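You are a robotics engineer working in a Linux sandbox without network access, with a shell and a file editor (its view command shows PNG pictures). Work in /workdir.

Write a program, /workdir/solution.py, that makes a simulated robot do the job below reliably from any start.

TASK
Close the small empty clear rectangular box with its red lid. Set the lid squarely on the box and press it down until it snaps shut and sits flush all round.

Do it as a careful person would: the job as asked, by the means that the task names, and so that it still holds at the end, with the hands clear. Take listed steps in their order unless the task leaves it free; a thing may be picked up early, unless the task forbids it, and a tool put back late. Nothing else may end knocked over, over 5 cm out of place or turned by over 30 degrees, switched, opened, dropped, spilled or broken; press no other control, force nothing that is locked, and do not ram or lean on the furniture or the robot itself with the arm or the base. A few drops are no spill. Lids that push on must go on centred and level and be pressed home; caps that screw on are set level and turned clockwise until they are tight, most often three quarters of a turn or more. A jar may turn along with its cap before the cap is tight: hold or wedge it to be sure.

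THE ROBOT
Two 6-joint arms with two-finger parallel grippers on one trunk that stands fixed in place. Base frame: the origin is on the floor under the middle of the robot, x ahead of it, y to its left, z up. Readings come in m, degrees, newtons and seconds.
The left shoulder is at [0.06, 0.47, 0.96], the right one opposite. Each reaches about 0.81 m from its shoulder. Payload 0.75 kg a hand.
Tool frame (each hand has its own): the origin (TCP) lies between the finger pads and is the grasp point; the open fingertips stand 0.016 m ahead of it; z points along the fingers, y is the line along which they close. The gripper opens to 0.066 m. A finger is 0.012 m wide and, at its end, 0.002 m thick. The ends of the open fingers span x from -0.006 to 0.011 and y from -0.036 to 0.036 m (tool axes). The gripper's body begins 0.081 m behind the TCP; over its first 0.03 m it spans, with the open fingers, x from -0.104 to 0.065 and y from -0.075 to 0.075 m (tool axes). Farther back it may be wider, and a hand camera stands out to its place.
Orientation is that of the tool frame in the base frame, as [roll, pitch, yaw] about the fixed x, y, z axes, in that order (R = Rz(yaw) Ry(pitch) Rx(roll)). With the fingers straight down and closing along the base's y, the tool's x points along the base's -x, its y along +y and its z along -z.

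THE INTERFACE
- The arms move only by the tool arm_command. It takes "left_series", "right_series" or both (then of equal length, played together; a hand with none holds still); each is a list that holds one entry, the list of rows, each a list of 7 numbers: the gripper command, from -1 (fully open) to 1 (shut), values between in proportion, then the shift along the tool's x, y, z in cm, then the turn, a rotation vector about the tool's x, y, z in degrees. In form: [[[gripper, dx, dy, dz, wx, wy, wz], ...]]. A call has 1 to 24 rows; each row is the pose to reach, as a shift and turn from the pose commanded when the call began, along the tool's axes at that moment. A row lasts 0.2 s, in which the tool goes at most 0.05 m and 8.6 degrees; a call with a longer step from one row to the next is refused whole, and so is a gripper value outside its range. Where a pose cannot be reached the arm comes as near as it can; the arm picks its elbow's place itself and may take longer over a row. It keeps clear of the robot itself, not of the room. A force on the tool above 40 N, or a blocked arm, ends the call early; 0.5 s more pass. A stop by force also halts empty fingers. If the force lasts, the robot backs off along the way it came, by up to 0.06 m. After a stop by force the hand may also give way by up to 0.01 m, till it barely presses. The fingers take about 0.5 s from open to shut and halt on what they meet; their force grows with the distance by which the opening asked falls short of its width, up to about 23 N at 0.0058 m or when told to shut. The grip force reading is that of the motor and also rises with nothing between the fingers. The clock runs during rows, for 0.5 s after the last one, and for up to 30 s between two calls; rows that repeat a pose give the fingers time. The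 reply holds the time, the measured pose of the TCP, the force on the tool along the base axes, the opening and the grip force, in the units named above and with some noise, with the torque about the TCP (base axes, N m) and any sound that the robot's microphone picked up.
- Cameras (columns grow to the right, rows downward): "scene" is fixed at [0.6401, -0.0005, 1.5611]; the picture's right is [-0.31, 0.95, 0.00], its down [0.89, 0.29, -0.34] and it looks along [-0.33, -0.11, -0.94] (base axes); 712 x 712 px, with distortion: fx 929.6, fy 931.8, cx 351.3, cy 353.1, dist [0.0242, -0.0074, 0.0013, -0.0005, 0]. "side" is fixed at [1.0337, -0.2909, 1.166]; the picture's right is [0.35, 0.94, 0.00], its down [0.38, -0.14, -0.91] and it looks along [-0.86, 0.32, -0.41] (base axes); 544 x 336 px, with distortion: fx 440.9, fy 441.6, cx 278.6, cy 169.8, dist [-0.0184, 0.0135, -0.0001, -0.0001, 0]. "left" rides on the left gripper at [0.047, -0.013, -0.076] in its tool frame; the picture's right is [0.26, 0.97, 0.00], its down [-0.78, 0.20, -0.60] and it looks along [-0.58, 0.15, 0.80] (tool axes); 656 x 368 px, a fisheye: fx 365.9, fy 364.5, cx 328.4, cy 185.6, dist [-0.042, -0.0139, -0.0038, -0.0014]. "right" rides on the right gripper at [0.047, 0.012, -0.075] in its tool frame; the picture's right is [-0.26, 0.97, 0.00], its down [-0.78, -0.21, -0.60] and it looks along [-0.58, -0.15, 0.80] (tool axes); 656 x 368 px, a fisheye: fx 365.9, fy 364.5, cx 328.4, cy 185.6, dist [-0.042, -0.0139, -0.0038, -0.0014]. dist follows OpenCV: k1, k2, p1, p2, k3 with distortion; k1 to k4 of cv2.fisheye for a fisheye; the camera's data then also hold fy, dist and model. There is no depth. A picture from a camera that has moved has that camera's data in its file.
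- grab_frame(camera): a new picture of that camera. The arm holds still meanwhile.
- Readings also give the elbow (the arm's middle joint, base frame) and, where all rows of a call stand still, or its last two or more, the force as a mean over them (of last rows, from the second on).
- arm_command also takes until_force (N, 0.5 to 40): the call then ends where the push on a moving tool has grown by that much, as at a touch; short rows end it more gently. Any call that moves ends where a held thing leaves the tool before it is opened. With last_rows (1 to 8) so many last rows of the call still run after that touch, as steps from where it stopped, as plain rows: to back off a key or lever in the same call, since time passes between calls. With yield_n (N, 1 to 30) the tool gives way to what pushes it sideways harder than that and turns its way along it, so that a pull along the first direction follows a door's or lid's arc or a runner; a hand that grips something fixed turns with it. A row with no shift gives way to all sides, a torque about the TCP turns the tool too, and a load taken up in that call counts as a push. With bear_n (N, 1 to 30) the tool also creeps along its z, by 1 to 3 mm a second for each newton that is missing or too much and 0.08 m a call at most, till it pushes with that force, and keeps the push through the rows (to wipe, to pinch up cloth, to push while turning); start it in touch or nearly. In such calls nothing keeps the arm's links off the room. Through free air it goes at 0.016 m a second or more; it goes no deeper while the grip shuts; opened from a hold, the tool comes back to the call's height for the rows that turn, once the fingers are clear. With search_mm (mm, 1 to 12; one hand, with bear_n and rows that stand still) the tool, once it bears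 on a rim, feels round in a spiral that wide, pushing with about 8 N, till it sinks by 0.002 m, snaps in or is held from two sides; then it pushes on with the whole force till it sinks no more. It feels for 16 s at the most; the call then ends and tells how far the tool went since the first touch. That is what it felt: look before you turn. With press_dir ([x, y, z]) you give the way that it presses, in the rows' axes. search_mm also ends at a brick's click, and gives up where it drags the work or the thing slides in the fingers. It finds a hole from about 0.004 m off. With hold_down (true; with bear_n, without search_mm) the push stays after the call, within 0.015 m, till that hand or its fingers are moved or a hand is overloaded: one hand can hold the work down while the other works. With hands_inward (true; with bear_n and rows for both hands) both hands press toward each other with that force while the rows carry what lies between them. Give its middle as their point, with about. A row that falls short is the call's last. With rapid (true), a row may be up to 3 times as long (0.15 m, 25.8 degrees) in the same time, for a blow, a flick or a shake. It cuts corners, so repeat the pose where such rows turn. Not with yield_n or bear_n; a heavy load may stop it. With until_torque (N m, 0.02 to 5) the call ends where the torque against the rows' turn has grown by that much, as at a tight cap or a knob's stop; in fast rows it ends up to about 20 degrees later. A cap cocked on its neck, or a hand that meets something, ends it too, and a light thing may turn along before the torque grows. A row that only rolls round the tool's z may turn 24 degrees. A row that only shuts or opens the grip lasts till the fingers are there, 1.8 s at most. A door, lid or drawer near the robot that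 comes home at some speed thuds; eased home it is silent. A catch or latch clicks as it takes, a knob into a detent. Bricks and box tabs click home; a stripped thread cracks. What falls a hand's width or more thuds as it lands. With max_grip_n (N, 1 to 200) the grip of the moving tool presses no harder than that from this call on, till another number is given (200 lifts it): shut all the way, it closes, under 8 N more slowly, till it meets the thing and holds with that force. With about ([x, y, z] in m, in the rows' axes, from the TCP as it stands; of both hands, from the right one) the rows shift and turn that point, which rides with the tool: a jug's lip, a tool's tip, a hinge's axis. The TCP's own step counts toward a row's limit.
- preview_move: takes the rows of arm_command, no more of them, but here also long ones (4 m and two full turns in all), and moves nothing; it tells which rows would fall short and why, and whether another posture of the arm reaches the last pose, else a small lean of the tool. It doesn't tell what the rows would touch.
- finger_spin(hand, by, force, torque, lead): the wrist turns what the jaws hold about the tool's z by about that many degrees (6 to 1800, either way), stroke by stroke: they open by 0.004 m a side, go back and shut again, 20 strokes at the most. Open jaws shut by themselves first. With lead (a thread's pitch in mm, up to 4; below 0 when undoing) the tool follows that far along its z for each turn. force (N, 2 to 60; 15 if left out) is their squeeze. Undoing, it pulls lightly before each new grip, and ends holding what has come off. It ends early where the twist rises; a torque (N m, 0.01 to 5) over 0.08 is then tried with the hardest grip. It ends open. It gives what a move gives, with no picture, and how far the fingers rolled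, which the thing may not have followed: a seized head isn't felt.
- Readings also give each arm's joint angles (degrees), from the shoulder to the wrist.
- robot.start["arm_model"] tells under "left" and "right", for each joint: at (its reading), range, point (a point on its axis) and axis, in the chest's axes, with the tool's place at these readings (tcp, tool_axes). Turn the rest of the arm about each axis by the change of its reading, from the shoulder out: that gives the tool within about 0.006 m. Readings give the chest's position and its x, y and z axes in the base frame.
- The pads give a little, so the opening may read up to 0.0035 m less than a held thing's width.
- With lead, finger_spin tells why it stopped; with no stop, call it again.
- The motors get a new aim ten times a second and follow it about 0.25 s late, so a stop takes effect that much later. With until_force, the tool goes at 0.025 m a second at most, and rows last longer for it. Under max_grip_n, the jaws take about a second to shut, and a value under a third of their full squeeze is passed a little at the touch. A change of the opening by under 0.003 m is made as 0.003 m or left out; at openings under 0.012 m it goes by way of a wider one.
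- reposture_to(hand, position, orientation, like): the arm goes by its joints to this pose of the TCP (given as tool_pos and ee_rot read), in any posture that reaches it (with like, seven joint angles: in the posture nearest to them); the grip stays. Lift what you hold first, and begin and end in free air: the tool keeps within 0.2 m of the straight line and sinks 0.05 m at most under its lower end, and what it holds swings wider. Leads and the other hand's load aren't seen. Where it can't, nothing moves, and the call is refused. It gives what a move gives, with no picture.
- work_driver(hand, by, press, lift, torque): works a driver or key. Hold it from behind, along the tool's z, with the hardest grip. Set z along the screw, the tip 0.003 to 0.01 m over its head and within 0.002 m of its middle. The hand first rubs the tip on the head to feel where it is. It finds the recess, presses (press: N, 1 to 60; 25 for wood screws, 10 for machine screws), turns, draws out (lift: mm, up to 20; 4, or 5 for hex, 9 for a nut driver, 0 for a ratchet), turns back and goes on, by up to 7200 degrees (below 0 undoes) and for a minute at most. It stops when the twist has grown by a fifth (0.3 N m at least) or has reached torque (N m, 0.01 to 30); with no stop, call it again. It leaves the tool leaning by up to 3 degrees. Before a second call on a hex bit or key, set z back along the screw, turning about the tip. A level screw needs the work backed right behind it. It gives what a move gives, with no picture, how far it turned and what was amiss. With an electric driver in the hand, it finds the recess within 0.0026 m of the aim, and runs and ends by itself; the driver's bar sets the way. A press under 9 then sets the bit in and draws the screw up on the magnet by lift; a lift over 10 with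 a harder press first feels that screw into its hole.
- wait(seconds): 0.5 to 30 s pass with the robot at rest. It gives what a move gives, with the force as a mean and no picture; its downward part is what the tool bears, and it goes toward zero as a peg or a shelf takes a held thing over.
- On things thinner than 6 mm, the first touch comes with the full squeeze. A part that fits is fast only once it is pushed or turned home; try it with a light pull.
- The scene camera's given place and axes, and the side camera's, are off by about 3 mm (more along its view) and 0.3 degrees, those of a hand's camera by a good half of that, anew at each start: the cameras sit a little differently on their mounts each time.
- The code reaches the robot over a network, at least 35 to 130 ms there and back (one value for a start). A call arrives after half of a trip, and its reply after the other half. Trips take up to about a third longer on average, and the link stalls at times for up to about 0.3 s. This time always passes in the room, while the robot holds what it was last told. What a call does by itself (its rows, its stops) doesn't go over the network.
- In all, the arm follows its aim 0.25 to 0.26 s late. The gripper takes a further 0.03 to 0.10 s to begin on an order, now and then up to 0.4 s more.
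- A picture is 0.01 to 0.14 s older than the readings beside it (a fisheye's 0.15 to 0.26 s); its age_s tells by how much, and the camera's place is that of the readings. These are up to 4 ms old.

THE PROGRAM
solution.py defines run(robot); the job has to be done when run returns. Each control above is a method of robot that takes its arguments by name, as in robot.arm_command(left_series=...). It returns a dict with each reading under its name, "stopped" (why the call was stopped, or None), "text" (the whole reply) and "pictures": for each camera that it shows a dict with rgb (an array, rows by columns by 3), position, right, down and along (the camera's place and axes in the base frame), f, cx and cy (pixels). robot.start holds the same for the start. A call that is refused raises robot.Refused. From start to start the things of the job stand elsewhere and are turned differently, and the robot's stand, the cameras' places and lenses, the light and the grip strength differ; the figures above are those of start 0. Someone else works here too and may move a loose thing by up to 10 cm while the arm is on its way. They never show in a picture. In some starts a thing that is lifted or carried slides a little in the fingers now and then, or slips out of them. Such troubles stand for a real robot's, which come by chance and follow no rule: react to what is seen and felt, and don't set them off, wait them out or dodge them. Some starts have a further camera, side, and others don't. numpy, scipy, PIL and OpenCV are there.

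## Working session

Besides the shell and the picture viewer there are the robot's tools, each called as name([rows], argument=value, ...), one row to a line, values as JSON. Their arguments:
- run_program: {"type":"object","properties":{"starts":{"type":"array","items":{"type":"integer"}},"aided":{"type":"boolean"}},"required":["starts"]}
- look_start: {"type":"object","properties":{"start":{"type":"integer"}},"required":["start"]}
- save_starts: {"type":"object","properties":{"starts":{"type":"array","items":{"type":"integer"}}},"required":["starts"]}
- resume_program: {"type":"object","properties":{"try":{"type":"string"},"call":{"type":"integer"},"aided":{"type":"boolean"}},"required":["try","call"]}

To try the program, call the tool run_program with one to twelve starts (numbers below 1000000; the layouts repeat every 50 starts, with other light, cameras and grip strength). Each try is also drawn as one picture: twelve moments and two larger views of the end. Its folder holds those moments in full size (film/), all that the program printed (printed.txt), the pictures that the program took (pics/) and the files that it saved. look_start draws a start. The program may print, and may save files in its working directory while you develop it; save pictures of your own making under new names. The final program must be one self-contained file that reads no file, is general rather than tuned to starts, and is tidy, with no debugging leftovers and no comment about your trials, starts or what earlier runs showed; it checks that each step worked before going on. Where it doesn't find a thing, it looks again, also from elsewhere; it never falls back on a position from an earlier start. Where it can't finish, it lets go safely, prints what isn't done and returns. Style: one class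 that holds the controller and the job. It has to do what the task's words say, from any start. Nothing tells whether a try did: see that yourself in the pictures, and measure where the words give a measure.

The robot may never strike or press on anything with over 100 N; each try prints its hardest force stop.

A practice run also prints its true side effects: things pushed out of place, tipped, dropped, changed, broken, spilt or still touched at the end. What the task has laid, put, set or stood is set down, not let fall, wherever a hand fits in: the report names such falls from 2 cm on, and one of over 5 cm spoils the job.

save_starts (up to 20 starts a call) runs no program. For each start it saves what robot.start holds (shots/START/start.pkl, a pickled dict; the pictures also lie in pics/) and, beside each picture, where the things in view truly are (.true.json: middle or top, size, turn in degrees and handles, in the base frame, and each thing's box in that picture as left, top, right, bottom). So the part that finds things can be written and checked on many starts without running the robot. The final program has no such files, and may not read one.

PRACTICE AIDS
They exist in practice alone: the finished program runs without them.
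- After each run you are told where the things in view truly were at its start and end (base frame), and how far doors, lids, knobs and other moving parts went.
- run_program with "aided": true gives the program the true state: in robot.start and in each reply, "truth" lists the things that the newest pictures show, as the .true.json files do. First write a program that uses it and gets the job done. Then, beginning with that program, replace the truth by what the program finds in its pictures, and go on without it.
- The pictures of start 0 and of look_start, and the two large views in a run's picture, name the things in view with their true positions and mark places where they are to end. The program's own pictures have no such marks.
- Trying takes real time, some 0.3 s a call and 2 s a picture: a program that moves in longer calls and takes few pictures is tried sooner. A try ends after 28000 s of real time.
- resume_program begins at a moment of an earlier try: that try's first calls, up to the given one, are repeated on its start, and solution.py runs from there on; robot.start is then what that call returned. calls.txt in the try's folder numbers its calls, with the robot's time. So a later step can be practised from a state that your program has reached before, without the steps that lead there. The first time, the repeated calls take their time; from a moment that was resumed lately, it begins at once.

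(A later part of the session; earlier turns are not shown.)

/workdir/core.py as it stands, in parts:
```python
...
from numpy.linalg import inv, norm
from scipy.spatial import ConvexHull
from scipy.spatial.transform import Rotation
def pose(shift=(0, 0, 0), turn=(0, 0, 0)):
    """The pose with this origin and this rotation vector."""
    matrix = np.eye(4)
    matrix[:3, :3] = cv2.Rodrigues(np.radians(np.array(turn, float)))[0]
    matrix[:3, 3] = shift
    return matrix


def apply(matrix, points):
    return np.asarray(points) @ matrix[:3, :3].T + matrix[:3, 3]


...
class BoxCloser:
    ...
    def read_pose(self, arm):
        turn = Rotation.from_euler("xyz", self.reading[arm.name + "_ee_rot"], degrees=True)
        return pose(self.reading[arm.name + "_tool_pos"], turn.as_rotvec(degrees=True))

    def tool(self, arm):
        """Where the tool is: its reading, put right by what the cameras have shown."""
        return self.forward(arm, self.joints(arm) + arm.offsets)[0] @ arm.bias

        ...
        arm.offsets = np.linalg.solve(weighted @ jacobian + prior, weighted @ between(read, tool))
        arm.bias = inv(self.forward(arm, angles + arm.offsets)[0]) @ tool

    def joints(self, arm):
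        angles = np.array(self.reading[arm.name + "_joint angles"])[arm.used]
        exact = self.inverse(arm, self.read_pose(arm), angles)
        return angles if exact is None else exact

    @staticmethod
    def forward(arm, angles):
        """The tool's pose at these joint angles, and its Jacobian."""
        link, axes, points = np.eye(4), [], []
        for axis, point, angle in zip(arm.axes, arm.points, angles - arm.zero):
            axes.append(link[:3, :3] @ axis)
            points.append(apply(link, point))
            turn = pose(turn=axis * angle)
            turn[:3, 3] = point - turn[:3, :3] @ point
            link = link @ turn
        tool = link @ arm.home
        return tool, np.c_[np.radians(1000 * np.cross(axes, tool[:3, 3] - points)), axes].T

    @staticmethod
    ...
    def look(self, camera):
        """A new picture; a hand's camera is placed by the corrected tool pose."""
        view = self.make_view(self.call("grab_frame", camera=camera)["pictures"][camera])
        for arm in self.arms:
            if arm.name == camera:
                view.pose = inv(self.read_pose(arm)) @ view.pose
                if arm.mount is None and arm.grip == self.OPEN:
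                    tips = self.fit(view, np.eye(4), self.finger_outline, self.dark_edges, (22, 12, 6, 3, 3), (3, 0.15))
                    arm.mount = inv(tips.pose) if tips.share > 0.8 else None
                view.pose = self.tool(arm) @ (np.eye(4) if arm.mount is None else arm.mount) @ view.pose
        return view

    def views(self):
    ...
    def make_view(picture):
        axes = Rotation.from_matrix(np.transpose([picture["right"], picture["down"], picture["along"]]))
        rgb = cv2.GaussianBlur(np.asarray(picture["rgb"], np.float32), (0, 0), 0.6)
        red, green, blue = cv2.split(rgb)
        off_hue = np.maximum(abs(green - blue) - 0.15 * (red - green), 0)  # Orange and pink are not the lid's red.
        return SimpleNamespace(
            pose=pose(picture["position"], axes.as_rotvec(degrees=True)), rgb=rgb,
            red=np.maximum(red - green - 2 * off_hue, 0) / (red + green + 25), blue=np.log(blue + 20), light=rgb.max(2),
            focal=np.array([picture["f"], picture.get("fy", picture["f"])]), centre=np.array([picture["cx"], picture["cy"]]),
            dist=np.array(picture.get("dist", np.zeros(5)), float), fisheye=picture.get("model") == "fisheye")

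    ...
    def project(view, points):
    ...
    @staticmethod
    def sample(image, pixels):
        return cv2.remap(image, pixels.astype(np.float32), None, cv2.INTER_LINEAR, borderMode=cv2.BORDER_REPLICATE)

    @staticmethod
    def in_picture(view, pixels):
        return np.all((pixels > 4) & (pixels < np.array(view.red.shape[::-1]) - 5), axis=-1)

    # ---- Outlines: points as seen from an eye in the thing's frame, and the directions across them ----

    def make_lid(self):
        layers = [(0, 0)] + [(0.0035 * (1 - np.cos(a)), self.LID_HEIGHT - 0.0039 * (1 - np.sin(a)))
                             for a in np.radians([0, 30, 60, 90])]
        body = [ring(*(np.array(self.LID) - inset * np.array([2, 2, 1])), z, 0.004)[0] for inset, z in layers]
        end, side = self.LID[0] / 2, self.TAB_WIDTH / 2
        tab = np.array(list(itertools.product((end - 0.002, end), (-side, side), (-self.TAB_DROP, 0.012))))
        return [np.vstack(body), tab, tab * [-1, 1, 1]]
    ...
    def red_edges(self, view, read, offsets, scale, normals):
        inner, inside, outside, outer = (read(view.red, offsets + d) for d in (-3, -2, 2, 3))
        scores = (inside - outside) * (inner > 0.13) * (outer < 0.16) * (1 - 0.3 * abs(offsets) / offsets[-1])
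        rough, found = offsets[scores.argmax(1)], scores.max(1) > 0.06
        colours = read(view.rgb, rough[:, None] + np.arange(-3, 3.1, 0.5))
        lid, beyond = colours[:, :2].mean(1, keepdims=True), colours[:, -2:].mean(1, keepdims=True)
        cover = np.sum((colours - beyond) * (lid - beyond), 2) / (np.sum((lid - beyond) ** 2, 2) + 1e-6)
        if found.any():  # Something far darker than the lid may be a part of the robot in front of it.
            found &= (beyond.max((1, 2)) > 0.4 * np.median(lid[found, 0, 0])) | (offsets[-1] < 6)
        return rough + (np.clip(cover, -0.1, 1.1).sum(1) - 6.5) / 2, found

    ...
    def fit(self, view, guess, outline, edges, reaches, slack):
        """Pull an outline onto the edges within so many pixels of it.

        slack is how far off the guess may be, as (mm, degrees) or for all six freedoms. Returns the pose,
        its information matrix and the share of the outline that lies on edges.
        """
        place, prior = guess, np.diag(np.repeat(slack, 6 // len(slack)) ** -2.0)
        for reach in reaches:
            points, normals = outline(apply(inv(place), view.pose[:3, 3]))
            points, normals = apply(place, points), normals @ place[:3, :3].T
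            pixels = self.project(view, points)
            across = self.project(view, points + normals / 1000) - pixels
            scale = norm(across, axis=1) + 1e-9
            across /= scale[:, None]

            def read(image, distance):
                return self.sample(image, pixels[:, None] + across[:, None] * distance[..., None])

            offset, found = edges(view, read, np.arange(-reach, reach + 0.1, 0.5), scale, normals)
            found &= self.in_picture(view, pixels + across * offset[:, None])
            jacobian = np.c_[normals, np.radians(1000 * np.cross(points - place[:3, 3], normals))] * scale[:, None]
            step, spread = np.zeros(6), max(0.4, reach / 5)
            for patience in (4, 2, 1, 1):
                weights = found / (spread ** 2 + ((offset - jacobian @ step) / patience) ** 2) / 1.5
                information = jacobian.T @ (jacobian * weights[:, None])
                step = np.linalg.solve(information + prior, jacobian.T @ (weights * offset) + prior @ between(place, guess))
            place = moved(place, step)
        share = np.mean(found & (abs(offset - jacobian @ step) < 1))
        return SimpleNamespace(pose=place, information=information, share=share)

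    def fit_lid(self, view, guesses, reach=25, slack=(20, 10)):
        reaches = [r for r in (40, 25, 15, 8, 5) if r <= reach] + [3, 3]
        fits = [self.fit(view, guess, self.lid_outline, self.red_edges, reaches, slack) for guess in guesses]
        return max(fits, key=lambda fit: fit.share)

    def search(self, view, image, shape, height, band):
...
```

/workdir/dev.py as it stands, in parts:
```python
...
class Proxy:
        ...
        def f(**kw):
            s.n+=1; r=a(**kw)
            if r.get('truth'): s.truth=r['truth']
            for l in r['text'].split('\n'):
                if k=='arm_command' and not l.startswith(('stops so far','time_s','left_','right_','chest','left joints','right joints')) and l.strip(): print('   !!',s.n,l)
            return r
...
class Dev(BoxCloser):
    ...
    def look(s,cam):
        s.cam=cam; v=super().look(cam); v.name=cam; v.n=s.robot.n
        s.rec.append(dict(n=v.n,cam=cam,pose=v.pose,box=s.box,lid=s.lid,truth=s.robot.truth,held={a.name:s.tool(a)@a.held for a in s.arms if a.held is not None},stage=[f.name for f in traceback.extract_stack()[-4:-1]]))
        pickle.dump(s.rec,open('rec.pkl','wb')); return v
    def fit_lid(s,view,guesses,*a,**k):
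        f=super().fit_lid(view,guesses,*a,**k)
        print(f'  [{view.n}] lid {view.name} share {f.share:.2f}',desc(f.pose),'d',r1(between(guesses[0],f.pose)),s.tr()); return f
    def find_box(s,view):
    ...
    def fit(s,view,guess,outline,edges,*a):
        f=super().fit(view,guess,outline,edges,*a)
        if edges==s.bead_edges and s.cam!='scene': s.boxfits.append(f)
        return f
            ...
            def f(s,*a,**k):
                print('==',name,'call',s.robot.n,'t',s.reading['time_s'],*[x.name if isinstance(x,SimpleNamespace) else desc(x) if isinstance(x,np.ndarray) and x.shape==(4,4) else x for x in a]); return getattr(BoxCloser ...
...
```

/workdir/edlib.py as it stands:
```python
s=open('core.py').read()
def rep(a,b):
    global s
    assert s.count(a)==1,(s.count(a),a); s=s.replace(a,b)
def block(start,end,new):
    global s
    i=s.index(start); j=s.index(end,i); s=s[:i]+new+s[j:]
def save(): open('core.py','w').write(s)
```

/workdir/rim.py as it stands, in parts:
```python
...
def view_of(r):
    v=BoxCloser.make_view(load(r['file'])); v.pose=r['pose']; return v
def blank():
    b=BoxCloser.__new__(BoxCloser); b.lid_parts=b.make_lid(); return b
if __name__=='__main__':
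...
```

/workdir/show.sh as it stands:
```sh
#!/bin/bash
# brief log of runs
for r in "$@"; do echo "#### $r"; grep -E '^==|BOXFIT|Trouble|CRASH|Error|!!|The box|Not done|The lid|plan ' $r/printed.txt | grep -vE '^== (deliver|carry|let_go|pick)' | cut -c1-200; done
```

View /workdir/v/a.png

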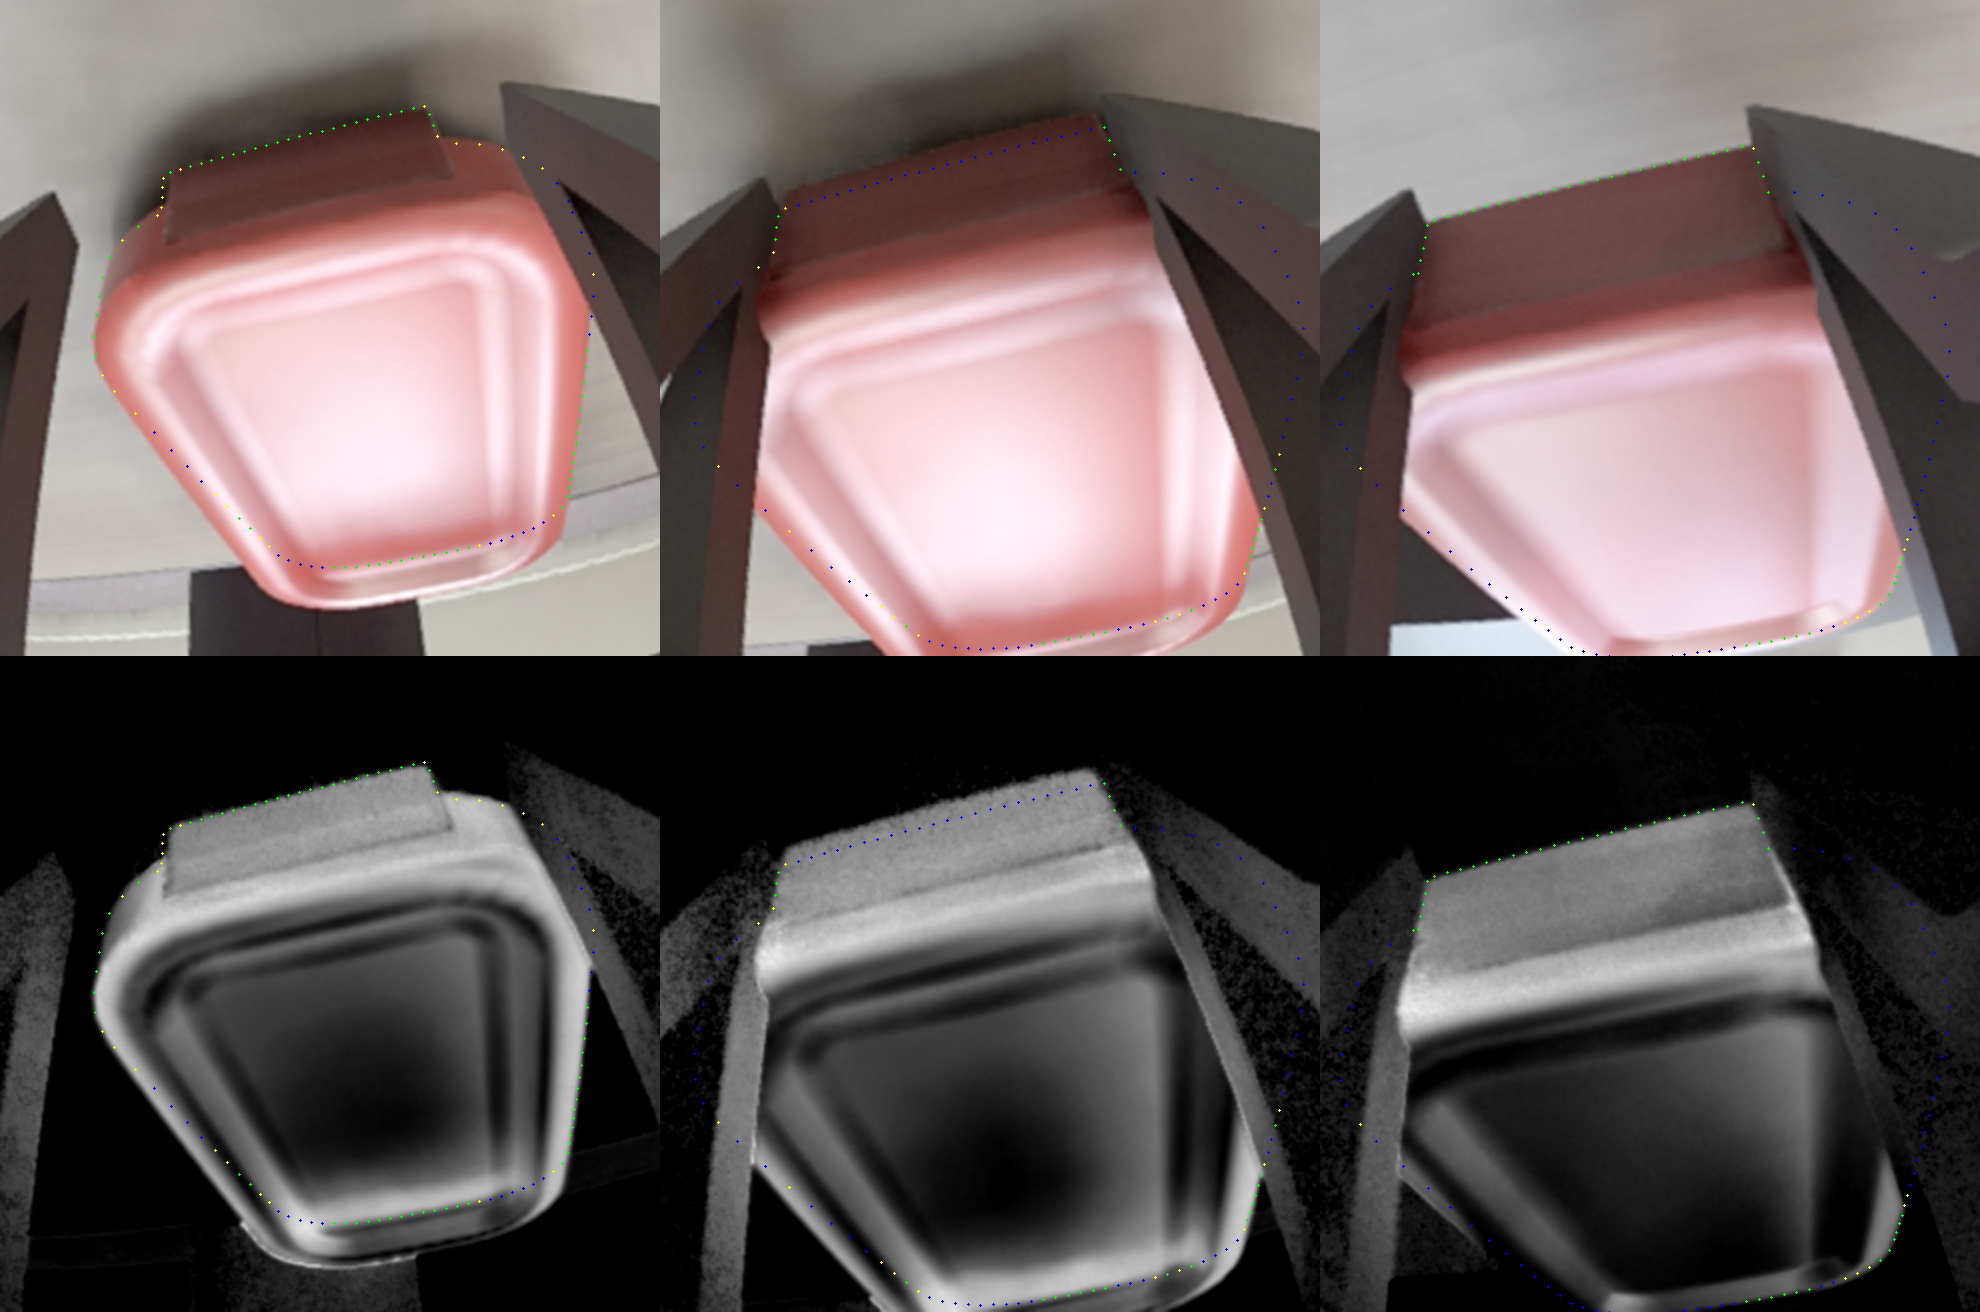

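```bash
cd /workdir && cat > ed9.py <<'E'
from edlib import *
rep('''from scipy.spatial import ConvexHull''','''from scipy.ndimage import gaussian_filter
from scipy.spatial import ConvexHull''')
rep('''                view.pose = self.tool(arm) @ (np.eye(4) if arm.mount is None else arm.mount) @ view.pose
        return view
''','''                view.pose = (np.eye(4) if arm.mount is None else arm.mount) @ view.pose
                self.mask_fingers(view, self.reading[camera + "_finger_gap"])
                view.pose = self.tool(arm) @ view.pose
        return view

    def mask_fingers(self, view, gap):
        runs = np.linspace(0, 4, 9)[:, None]
        for side in (1, -1):
            edges = [self.TIP_FRONT + runs * [-0.0036, 0, -0.02], self.TIP_REAR + runs * [0.0047, 0.0064 * side, -0.02]]
            finger = np.vstack([edges[0], edges[1] + [0, 0.002 * side, 0]]) + [0, side * gap / 2, 0]
            view.clear &= ~self.region(view, finger, 4)

    def region(self, view, points, margin):
        """The pixels that a convex thing covers, grown or shrunk by a margin."""
        mask = np.zeros(view.clear.shape, np.uint8)
        cv2.fillConvexPoly(mask, cv2.convexHull(self.project(view, points).round().astype(np.int32)), 1)
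        return (cv2.dilate if margin > 0 else cv2.erode)(mask, np.ones((2 * abs(margin) + 1,) * 2)) > 0

    def lid_colour(self, view, lid):
        """How much each pixel's colour is one that the lid shows in this picture; glare turns it pale."""
        red, green, blue = cv2.split(view.rgb)
        bins = np.clip([green / 12, (red - green) / 3 + 4, (green - blue) / 3 + 10], 0, 21).astype(int)
        bins, points = np.ravel_multi_index(bins, (22,) * 3), apply(lid, np.vstack(self.lid_parts))
        inside, around = self.region(view, points, -5), self.region(view, points, 60) & ~self.region(view, points, 16)
        own, other = (gaussian_filter(np.bincount(bins[mask & view.clear], minlength=22 ** 3).reshape(22, 22, 22) / 1.0, 0.7)
                      for mask in (inside, around))
        learnt = (own / (own + 2 * other + 0.5)).ravel()[bins] * (red - green > 12)
        return np.maximum(view.red, 0.3 * learnt).astype(np.float32)
''')
rep('''            pose=pose(picture["position"], axes.as_rotvec(degrees=True)), rgb=rgb,
''','''            pose=pose(picture["position"], axes.as_rotvec(degrees=True)), rgb=rgb,
            clear=np.pad(np.ones(np.array(red.shape) - 10, bool), 5),
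''')
block('''    @staticmethod
    def in_picture''','''    # ---- Outlines''','''    @staticmethod
    def in_picture(view, pixels):
        columns, rows = np.moveaxis(np.clip(pixels, 0, np.array(view.clear.shape[::-1]) - 1).astype(int), -1, 0)
        return view.clear[rows, columns]

''')
rep('''read(view.red, offsets + d) for d in (-3, -2, 2, 3))''','''read(view.lid, offsets + d) for d in (-3, -2, 2, 3))''')
rep('''        if found.any():  # Something far darker than the lid may be a part of the robot in front of it.''',
'''        if found.any() and not view.fisheye:  # Something far darker than the lid may be an arm in front of it.''')
rep('''        share = np.mean(found & (abs(offset - jacobian @ step) < 1))
''','''        visible = max(self.in_picture(view, pixels).sum(), len(pixels) * (0.6 if view.fisheye else 1))
        share = np.sum(found & (abs(offset - jacobian @ step) < 1)) / visible
''')
rep('''        fits = [self.fit(view, guess, self.lid_outline, self.red_edges, reaches, slack) for guess in guesses]
        return max(fits, key=lambda fit: fit.share)
''','''        view.lid = view.red
        fits = [self.fit(view, guess, self.lid_outline, self.red_edges, reaches, slack) for guess in guesses]
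        best = max(fits, key=lambda fit: fit.share)
        if best.share < 0.9 and view.fisheye:
            view.lid = self.lid_colour(view, best.pose)
            fits += [self.fit(view, guess, self.lid_outline, self.red_edges, reaches, slack) for guess in (best.pose, guesses[0])]
        return max(fits, key=lambda fit: fit.share)
''')
save()
E
python3 ed9.py; python3 - <<'E'
s=open('/workdir/dev.py').read()
s=s.replace("s.rec.append(dict(n=v.n,","s.rec.append(dict(n=v.n,fits=[],clear=np.packbits(v.clear),gap=s.reading.get(cam+'_finger_gap'),tools={a.name:s.tool(a) for a in s.arms},read={a.name:s.read_pose(a) for a in s.arms},")
s=s.replace("        f=super().fit_lid(view,guesses,*a,**k)\n","        f=super().fit_lid(view,guesses,*a,**k); s.rec[-1]['fits'].append((guesses,a,f.pose,f.share)); pickle.dump(s.rec,open('rec.pkl','wb'))\n")
open('/workdir/dev.py','w').write(s)
s=open('/workdir/rim.py').read()
s=s.replace("v.pose=r['pose']; return v","v.pose=r['pose']\n    if 'clear' in r: v.clear=np.unpackbits(r['clear']).reshape(v.clear.shape)>0\n    return v")
open('/workdir/rim.py','w').write(s)
E
python3 ol.py 020_start7:9,19 020_start14:35
```

```text
020_start7 9 0.81 [ 0.52 -0.02  1.25  0.24  2.43 -0.07]
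020_start7 19 0.4 [ 0.94 -1.45 -1.41  0.08  1.72  1.39]
020_start14 35 0.54 [-0.2   0.26  0.1   0.07  0.1   0.18]
```

run_program(starts=[7,14,25,28,17,19], aided=true)

```text
start 7: the program ran to its end; ended at 112 s after 63 calls; force stops 0; side effects: none; picture: runs/024_start7/film.png
truly, at the start (base frame, m): sample box middle [0.346, 0.11, 0.75], turned -106.0 degrees; lid middle [0.35, -0.1, 0.738], turned 180.0 degrees; kitchen scale tare button middle [0.559, -0.17, 0.739], slid to -0.0 (shut 0.0, open 0.002); kitchen scale middle [0.645, -0.115, 0.729], turned -90.0 degrees; sanding block middle [0.6, -0.265, 0.735], turned -178.0 degrees; rubber stamp middle [0.575, -0.345, 0.759], turned 180.0 degrees
truly, at the end (base frame, m): sample box middle [0.349, 0.111, 0.75], turned -107.0 degrees; rubber stamp middle [0.575, -0.345, 0.759], turned 180.0 degrees; ink pad middle [0.605, -0.445, 0.728], turned -90.0 degrees; lid middle [0.349, 0.111, 0.779], turned 73.0 degrees; sanding block middle [0.6, -0.265, 0.735], turned -178.0 degrees
truly, parts that move: kitchen scale tare button slides from 0 (shut) to 2 (open) mm: -0 at the start, -0 to -0 on the way, -0 at the end

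start 14: the program ran to its end; ended at 209 s after 110 calls; force stops 0; side effects: none; picture: runs/024_start14/film.png
truly, at the start (base frame, m): sample box middle [0.336, 0.082, 0.75], turned -12.0 degrees; lid middle [0.35, -0.1, 0.738], turned -180.0 degrees; kitchen scale tare button middle [0.559, -0.17, 0.739], slid to -0.0 (shut 0.0, open 0.002)
truly, at the end (base frame, m): sample box middle [0.419, 0.062, 0.75], turned -18.0 degrees; rubber stamp middle [0.575, -0.345, 0.759], turned -180.0 degrees; ink pad middle [0.605, -0.445, 0.728], turned -90.0 degrees; sanding block middle [0.6, -0.265, 0.735], turned -178.0 degrees
truly, parts that move: kitchen scale tare button slides from 0 (shut) to 2 (open) mm: -0 at the start, -0 to -0 on the way, -0 at the end

start 25: the program ran to its end; ended at 110 s after 62 calls; force stops 0; side effects: none; picture: runs/024_start25/film.png
truly, at the start (base frame, m): sample box middle [0.354, 0.097, 0.75], turned 35.0 degrees; lid middle [0.35, -0.1, 0.738], turned 180.0 degrees; storage box middle [0.743, 0.345, 0.788], turned -174.0 degrees; kitchen scale tare button middle [0.559, -0.17, 0.739], slid to -0.0 (shut 0.0, open 0.002); sanding block middle [0.6, -0.265, 0.735], turned -178.0 degrees; kitchen scale middle [0.645, -0.115, 0.729], turned -90.0 degrees; rubber stamp middle [0.575, -0.345, 0.759], turned 180.0 degrees
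truly, at the end (base frame, m): sample box middle [0.357, 0.095, 0.75], turned 35.0 degrees; rubber stamp middle [0.575, -0.345, 0.759], turned 180.0 degrees; ink pad middle [0.605, -0.445, 0.728], turned -90.0 degrees; lid middle [0.357, 0.095, 0.779], turned 35.0 degrees; sanding block middle [0.6, -0.265, 0.735], turned -178.0 degrees
truly, parts that move: kitchen scale tare button slides from 0 (shut) to 2 (open) mm: -0 at the start, -0 to -0 on the way, -0 at the end

start 28: the program ran to its end; ended at 140 s after 85 calls; force stops 0; side effects: none; picture: runs/024_start28/film.png
truly, at the start (base frame, m): sample box middle [0.418, 0.185, 0.75], turned -42.0 degrees; lid middle [0.53, -0.106, 0.738], turned -135.0 degrees; storage box middle [0.494, 0.486, 0.788], turned -129.0 degrees; kitchen scale tare button middle [0.728, -0.008, 0.739], slid to -0.0 (shut 0.0, open 0.002)
truly, at the end (base frame, m): sample box middle [0.421, 0.181, 0.75], turned -43.0 degrees; storage box middle [0.494, 0.486, 0.788], turned -129.0 degrees; lid middle [0.421, 0.181, 0.779], turned -43.0 degrees
truly, parts that move: kitchen scale tare button slides from 0 (shut) to 2 (open) mm: -0 at the start, -0 to -0 on the way, -0 at the end

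start 17: the program ran to its end; ended at 352 s after 146 calls; force stops 6, the hardest at 56 N; side effects: box was pushed out of place; picture: runs/024_start17/film.png
truly, at the start (base frame, m): sample box middle [0.37, 0.093, 0.75], turned 126.0 degrees; storage box middle [0.494, 0.416, 0.788], turned -129.0 degrees; lid middle [0.53, -0.177, 0.738], turned -135.0 degrees
truly, at the end (base frame, m): sample box middle [0.369, 0.094, 0.75], turned 126.0 degrees; storage box middle [0.505, 0.366, 0.788], turned -122.0 degrees; plastic dish middle [0.399, 0.724, 0.739], turned -135.0 degrees; cord lock middle [0.36, 0.75, 0.73], turned -125.0 degrees
truly, parts that move: black cord lock plunger slides from 0 (shut) to 3 (open) mm: -0 at the start, -0 to -0 on the way, -0 at the end; kitchen scale tare button slides from 0 (shut) to 2 (open) mm: -0 at the start, -0 to -0 on the way, -0 at the end

start 19: the program ran to its end; ended at 247 s after 148 calls; force stops 0; side effects: none; picture: runs/024_start19/film.png
truly, at the start (base frame, m): sample box middle [0.465, 0.116, 0.75], turned 150.0 degrees; storage box middle [0.529, 0.451, 0.788], turned -129.0 degrees; lid middle [0.566, -0.141, 0.738], turned -135.0 degrees
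truly, at the end (base frame, m): sample box middle [0.475, 0.108, 0.75], turned 150.0 degrees; storage box middle [0.529, 0.451, 0.788], turned -129.0 degrees; plastic dish middle [0.434, 0.759, 0.739], turned -135.0 degrees; lid middle [0.475, 0.108, 0.779], turned -30.0 degrees
truly, parts that move: kitchen scale tare button slides from 0 (shut) to 2 (open) mm: -0 at the start, -0 to -0 on the way, -0 at the end
```

```bash
cd /workdir && ./show.sh runs/024*
```

```text
#### runs/024_start14
== survey call 0 t 0.0
  plan inf 5.0 s
== pull_box call 3 t 6.8
== survey call 13 t 37.9
  plan 15.6 right [ 0.3442 -0.0968  0.7226] rpy [   0.     0.  -179.7] 10 4.5 s
== pull_box call 14 t 37.9
== survey call 24 t 68.4
  plan 12.0 right [ 0.3441 -0.0968  0.7226] rpy [   0.     0.  -179.7] 10 1.7 s
== take call 25 t 68.4 right [ 0.3441 -0.0968  0.7226] rpy [   0.     0.  -179.7] 10 0 0.003
== hand_over call 43 t 99.0 right [ 0.3712 -0.0195  0.8346] rpy [  0. -10. 140.] left 22
== take call 49 t 109.1 left [ 0.3712 -0.0195  0.8334] rpy [ -0.    9.9 -39.9] 22 0.001 0.0015
== put call 73 t 145.6 left [0.4057 0.0724 0.7646] rpy [  0.   0. -18.]
  BOXFIT left wide share 0.95 d [-1.4 -0.3  2.   0.2  0.4  0.5] rel [ -7.7   0.2  66.5  -0.2 -10.5  -0. ] true [-8.5  0.5 68.5] yaw 0.0 tilt 10
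  BOXFIT left near share 0.93 d [ 0.4 -0.6  0.6 -0.2 -0.6 -0. ] rel [ 5.9  0.2 51.7  0.3 -8.2  0.1] true [ 4.1  0.3 52.5] yaw 0.0 tilt 10
== survey call 92 t 175.7
== press call 95 t 181.5
   !! 106 heard: snap
== survey call 107 t 202.6
The box is shut.
#### runs/024_start17
== survey call 0 t 0.0
  plan 8.7 right [ 0.526  -0.1804  0.7263] rpy [ 0.  0. 45.] 18 9.3 s
== take call 3 t 6.4 right [ 0.526  -0.1804  0.7263] rpy [ 0.  0. 45.] 18 0 0.003
Trouble: the lid is not where it was
== recover call 6 t 21.6
== survey call 8 t 26.6
  plan 9.3 right [ 0.5259 -0.1805  0.7263] rpy [ 0.   0.  45.1] 22 6.8 s
== take call 9 t 26.6 right [ 0.5259 -0.1805  0.7263] rpy [ 0.   0.  45.1] 22 0 0.003
== put call 28 t 58.9 right [0.366  0.0925 0.7683] rpy [  0.    0.  125.2]
   !! 33 stopped in row 11 (right hand): the held thing left the tool; the commanded pose is now the measured one
Trouble: the right arm was stopped: stopped in row 11 (right hand): the held thing left the tool; the commanded pose is now the measured one
== recover call 33 t 69.2
== survey call 37 t 79.2
  plan 26.7 right [ 0.4374 -0.0145  0.7613] rpy [ 11.9 -25.1  86.9] 26 5.6 s
== take call 38 t 79.2 right [ 0.4374 -0.0145  0.7613] rpy [ 11.9 -25.1  86.9] 26 0.001 0.002
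Trouble: the lid is not where it was
== recover call 41 t 94.0
== survey call 43 t 101.8
  plan 28.6 right [ 0.4374 -0.0145  0.7615] rpy [ 11.9 -25.2  86.9] 18 8.8 s
== take call 44 t 101.8 right [ 0.4374 -0.0145  0.7615] rpy [ 11.9 -25.2  86.9] 18 0.001 0.002
   !! 61 stopped in row 3 (right hand): the held thing left the tool; the commanded pose is now the measured one
Trouble: the right arm was stopped: stopped in row 3 (right hand): the held thing left the tool; the commanded pose is now the measured one
== recover call 61 t 138.3
== survey call 65 t 149.0
  plan 10.4 right [0.442  0.0028 0.7619] rpy [ 11.3 -19.5  99.7] 22 13.1 s
== take call 66 t 149.0 right [0.442  0.0028 0.7619] rpy [ 11.3 -19.5  99.7] 22 0.001 0.002
   !! 88 stopped in row 1 (right hand): the force on the tool passed its limit at 56 N (the readings are from after the stop); the commanded pose is now the measured one
Trouble: the right arm was stopped: stopped in row 1 (right hand): the force on the tool passed its limit at 56 N (the readings are from after the stop); the commanded pose is now the measured one
== recover call 88 t 196.2
== survey call 92 t 206.9
  plan 6.7 left [0.4522 0.0228 0.7619] rpy [-13.4  17.  -65. ] 14 7.5 s
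== take call 93 t 206.9 left [0.4522 0.0228 0.7619] rpy [-13.4  17.  -65. ] 14 0.001 0.002
== put call 111 t 239.4 left [0.3651 0.0941 0.7683] rpy [  0.    0.  -54.5]
   !! 112 stopped in row 11 (left hand): the held thing left the tool; the commanded pose is now the measured one
Trouble: the left arm was stopped: stopped in row 11 (left hand): the held thing left the tool; the commanded pose is now the measured one
== recover call 112 t 244.1
== survey call 116 t 254.0
  plan 11.7 left [0.4663 0.0581 0.7567] rpy [-40.7   0.4 -75. ] 14 6.5 s
== take call 117 t 254.0 left [0.4663 0.0581 0.7567] rpy [-40.7   0.4 -75. ] 14 0.001 0.002
   !! 124 stopped in row 2 (left hand): the force on the tool passed its limit at 40 N (the readings are from after the stop); the commanded pose is now the measured one
Trouble: the left arm was stopped: stopped in row 2 (left hand): the force on the tool passed its limit at 40 N (the readings are from after the stop); the commanded pose is now the measured one
== recover call 124 t 273.9
== survey call 126 t 279.6
  plan 13.8 left [0.4663 0.0582 0.7566] rpy [-40.7   0.4 -75. ] 14 6.7 s
== take call 127 t 279.6 left [0.4663 0.0582 0.7566] rpy [-40.7   0.4 -75. ] 14 0.001 0.002
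   !! 129 stopped in row 5 (left hand): the force on the tool passed its limit at 40 N (the readings are from after the stop); the commanded pose is now the measured one
Trouble: the left arm was stopped: stopped in row 5 (left hand): the force on the tool passed its limit at 40 N (the readings are from after the stop); the commanded pose is now the measured one
== recover call 129 t 292.9
== survey call 131 t 298.0
  plan 14.3 left [0.4663 0.0582 0.7565] rpy [-40.7   0.3 -75.1] 26 6.6 s
== take call 132 t 298.0 left [0.4663 0.0582 0.7565] rpy [-40.7   0.3 -75.1] 26 0.001 0.002
   !! 134 stopped in row 4 (left hand): the force on the tool passed its limit at 42 N (the readings are from after the stop); the commanded pose is now the measured one
Trouble: the left arm was stopped: stopped in row 4 (left hand): the force on the tool passed its limit at 42 N (the readings are from after the stop); the commanded pose is now the measured one
== recover call 134 t 311.0
== survey call 136 t 316.2
  plan 16.8 left [0.4663 0.0582 0.7567] rpy [-40.6   0.3 -75. ] 18 6.9 s
== take call 137 t 316.2 left [0.4663 0.0582 0.7567] rpy [-40.6   0.3 -75. ] 18 0.001 0.002
   !! 139 stopped in row 4 (left hand): the force on the tool passed its limit at 40 N (the readings are from after the stop); the commanded pose is now the measured one
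Trouble: the left arm was stopped: stopped in row 4 (left hand): the force on the tool passed its limit at 40 N (the readings are from after the stop); the commanded pose is now the measured one
== recover call 139 t 329.6
== survey call 141 t 334.7
  plan 17.9 left [0.4663 0.0582 0.7565] rpy [-40.7   0.4 -75.1] 14 5.2 s
== take call 142 t 334.7 left [0.4663 0.0582 0.7565] rpy [-40.7   0.4 -75.1] 14 0.001 0.002
   !! 144 stopped in row 5 (left hand): the force on the tool passed its limit at 40 N (the readings are from after the stop); the commanded pose is now the measured one
Trouble: the left arm was stopped: stopped in row 5 (left hand): the force on the tool passed its limit at 40 N (the readings are from after the stop); the commanded pose is now the measured one
== recover call 144 t 346.5
Not done: the lid has not snapped onto the box.
#### runs/024_start19
== survey call 0 t 0.0
  plan 6.0 right [ 0.5606 -0.1443  0.7255] rpy [ 0.   0.  44.7] 22 8.5 s
== take call 3 t 6.0 right [ 0.5606 -0.1443  0.7255] rpy [ 0.   0.  44.7] 22 0 0.003
== hand_over call 20 t 36.9 right [0.45   0.     0.8375] rpy [  0. -10. 100.] left 14
   !! 21 stopped in row 6 (right hand): the held thing left the tool; the commanded pose is now the measured one
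Trouble: the right arm was stopped: stopped in row 6 (right hand): the held thing left the tool; the commanded pose is now the measured one
== recover call 21 t 40.7
== survey call 25 t 49.8
  plan 6.1 right [ 0.5582 -0.1414  0.7255] rpy [ 0.   0.  43.8] 22 5.4 s
== take call 26 t 49.8 right [ 0.5582 -0.1414  0.7255] rpy [ 0.   0.  43.8] 22 0 0.003
== hand_over call 45 t 82.1 right [0.472  0.0894 0.8375] rpy [  0. -10.  80.] left 14
== take call 54 t 96.2 left [0.4721 0.0882 0.8355] rpy [  -0.     9.7 -100. ] 14 0.001 0.0015
== put call 74 t 127.0 left [0.4622 0.115  0.7675] rpy [  0.    0.  -29.9]
  BOXFIT left wide share 0.95 d [-1.7  0.3  1.9 -0.3 -1.3  0.5] rel [ 6.8  2.7 65.2 -0.8 -7.4 -0.2] true [ 1.7  1.  69.5] yaw 1.0 tilt 10
  BOXFIT left near share 0.82 d [ 0.4 -0.2  0.7 -0.4  0.2 -0.1] rel [ 16.3  -0.6  55.    0.6 -10.2   0. ] true [12.2 -1.2 58.5] yaw 1.0 tilt 12
== survey call 95 t 162.5
  plan 2.6 left [0.46   0.1108 0.7783] rpy [  7.1  -9.9 -31.3] 14 0.1 s
== take call 98 t 167.7 left [0.46   0.1108 0.7783] rpy [  7.1  -9.9 -31.3] 14 0.001 0.002
== put call 113 t 189.2 left [0.4574 0.1097 0.7675] rpy [  0.    0.  -31.2]
  BOXFIT left wide share 1.00 d [11.2  0.2  1.1 -0.7 -3.6  1.2] rel [-0.2 -3.8 66.9 -2.4 -2.7 -1.3] true [-5.1 -5.2 68.5] yaw -1.0 tilt 7
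  BOXFIT left near share 0.85 d [-0.  -0.7 -0.3 -0.6  0.6 -0.5] rel [ 13.5  -0.8  55.1   1.8 -10.3   0.5] true [11.7 -0.1 55.5] yaw 1.0 tilt 11
== survey call 132 t 217.9
== press call 135 t 223.1
   !! 144 heard: snap
== survey call 145 t 241.4
The box is shut.
#### runs/024_start25
== survey call 0 t 0.0
  plan 9.2 right [ 0.3492 -0.1042  0.7242] rpy [   0.     0.  -179.9] 10 1.2 s
== take call 3 t 5.8 right [ 0.3492 -0.1042  0.7242] rpy [   0.     0.  -179.9] 10 0 0.003
== put call 20 t 34.9 right [0.3511 0.094  0.7662] rpy [ 0.  0. 35.]
  BOXFIT right wide share 0.98 d [ 3.  -1.  -0.  -0.6 -1.1  0.9] rel [ 9.1 -3.  69.6  3.2 -9.9 -0.3] true [ 3.  -1.  73.5] yaw 0.0 tilt 11
  BOXFIT right near share 0.95 d [ 0.5  0.3 -0.3  0.1  0.4 -0. ] rel [ 19.6   2.1  55.3  -0.9 -10.3   0.1] true [15.4  2.5 59.5] yaw 1.0 tilt 11
== survey call 46 t 80.7
== press call 49 t 87.3
   !! 58 heard: snap
== survey call 59 t 104.9
The box is shut.
#### runs/024_start28
== survey call 0 t 0.0
  plan 9.6 right [ 0.5318 -0.1082  0.7304] rpy [ 0.  0. 45.] 18 6.2 s
== take call 3 t 5.8 right [ 0.5318 -0.1082  0.7304] rpy [ 0.  0. 45.] 18 0 0.003
== hand_over call 18 t 34.3 right [0.45   0.     0.8424] rpy [  0. -10. 100.] left 10
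== take call 28 t 49.5 left [0.4499 0.0006 0.8418] rpy [  0.1   9.7 -80. ] 10 0.001 0.0015
== put call 48 t 79.8 left [0.4148 0.1848 0.7724] rpy [  0.    0.  -41.6]
  BOXFIT left wide share 0.88 d [ 2.3 -0.4  1.4  1.   2.7 -0.2] rel [ -0.3  -3.2  69.    2.  -15.6   0.3] true [ 4.2 -1.6 68.5] yaw 0.0 tilt 10
  BOXFIT left near share 0.90 d [-0.1  0.7 -0.9  0.2  0.2  0.3] rel [ 20.4  -0.7  57.2  -0.3 -10.7  -0.1] true [22.   0.8 52.5] yaw 0.0 tilt 7
== survey call 70 t 114.5
== press call 73 t 119.2
   !! 81 heard: snap
== survey call 82 t 135.1
The box is shut.
#### runs/024_start7
== survey call 0 t 0.0
  plan 10.5 right [ 0.3544 -0.1032  0.7292] rpy [  0.    0.  179.7] 10 1.5 s
== take call 3 t 6.1 right [ 0.3544 -0.1032  0.7292] rpy [  0.    0.  179.7] 10 0 0.003
== put call 21 t 37.4 right [0.3477 0.1085 0.7712] rpy [ 0.   0.  73.4]
  BOXFIT right wide share 0.92 d [-0.3 -1.4  8.2 -0.7 -0.6 -0.9] rel [  7.5  -4.   55.2   1.2 -10.9   0.2] true [ 3.5 -1.  66.5] yaw -1.0 tilt 10
  BOXFIT right near share 0.97 d [ 0.1 -0.  -1.  -0.4  0.1 -0.4] rel [ 18.7   0.   55.8   0.  -10.8   0.6] true [14.9  2.7 56.5] yaw -1.0 tilt 9
== survey call 45 t 79.1
== press call 48 t 85.8
   !! 59 heard: snap
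== survey call 60 t 106.9
The box is shut.
```

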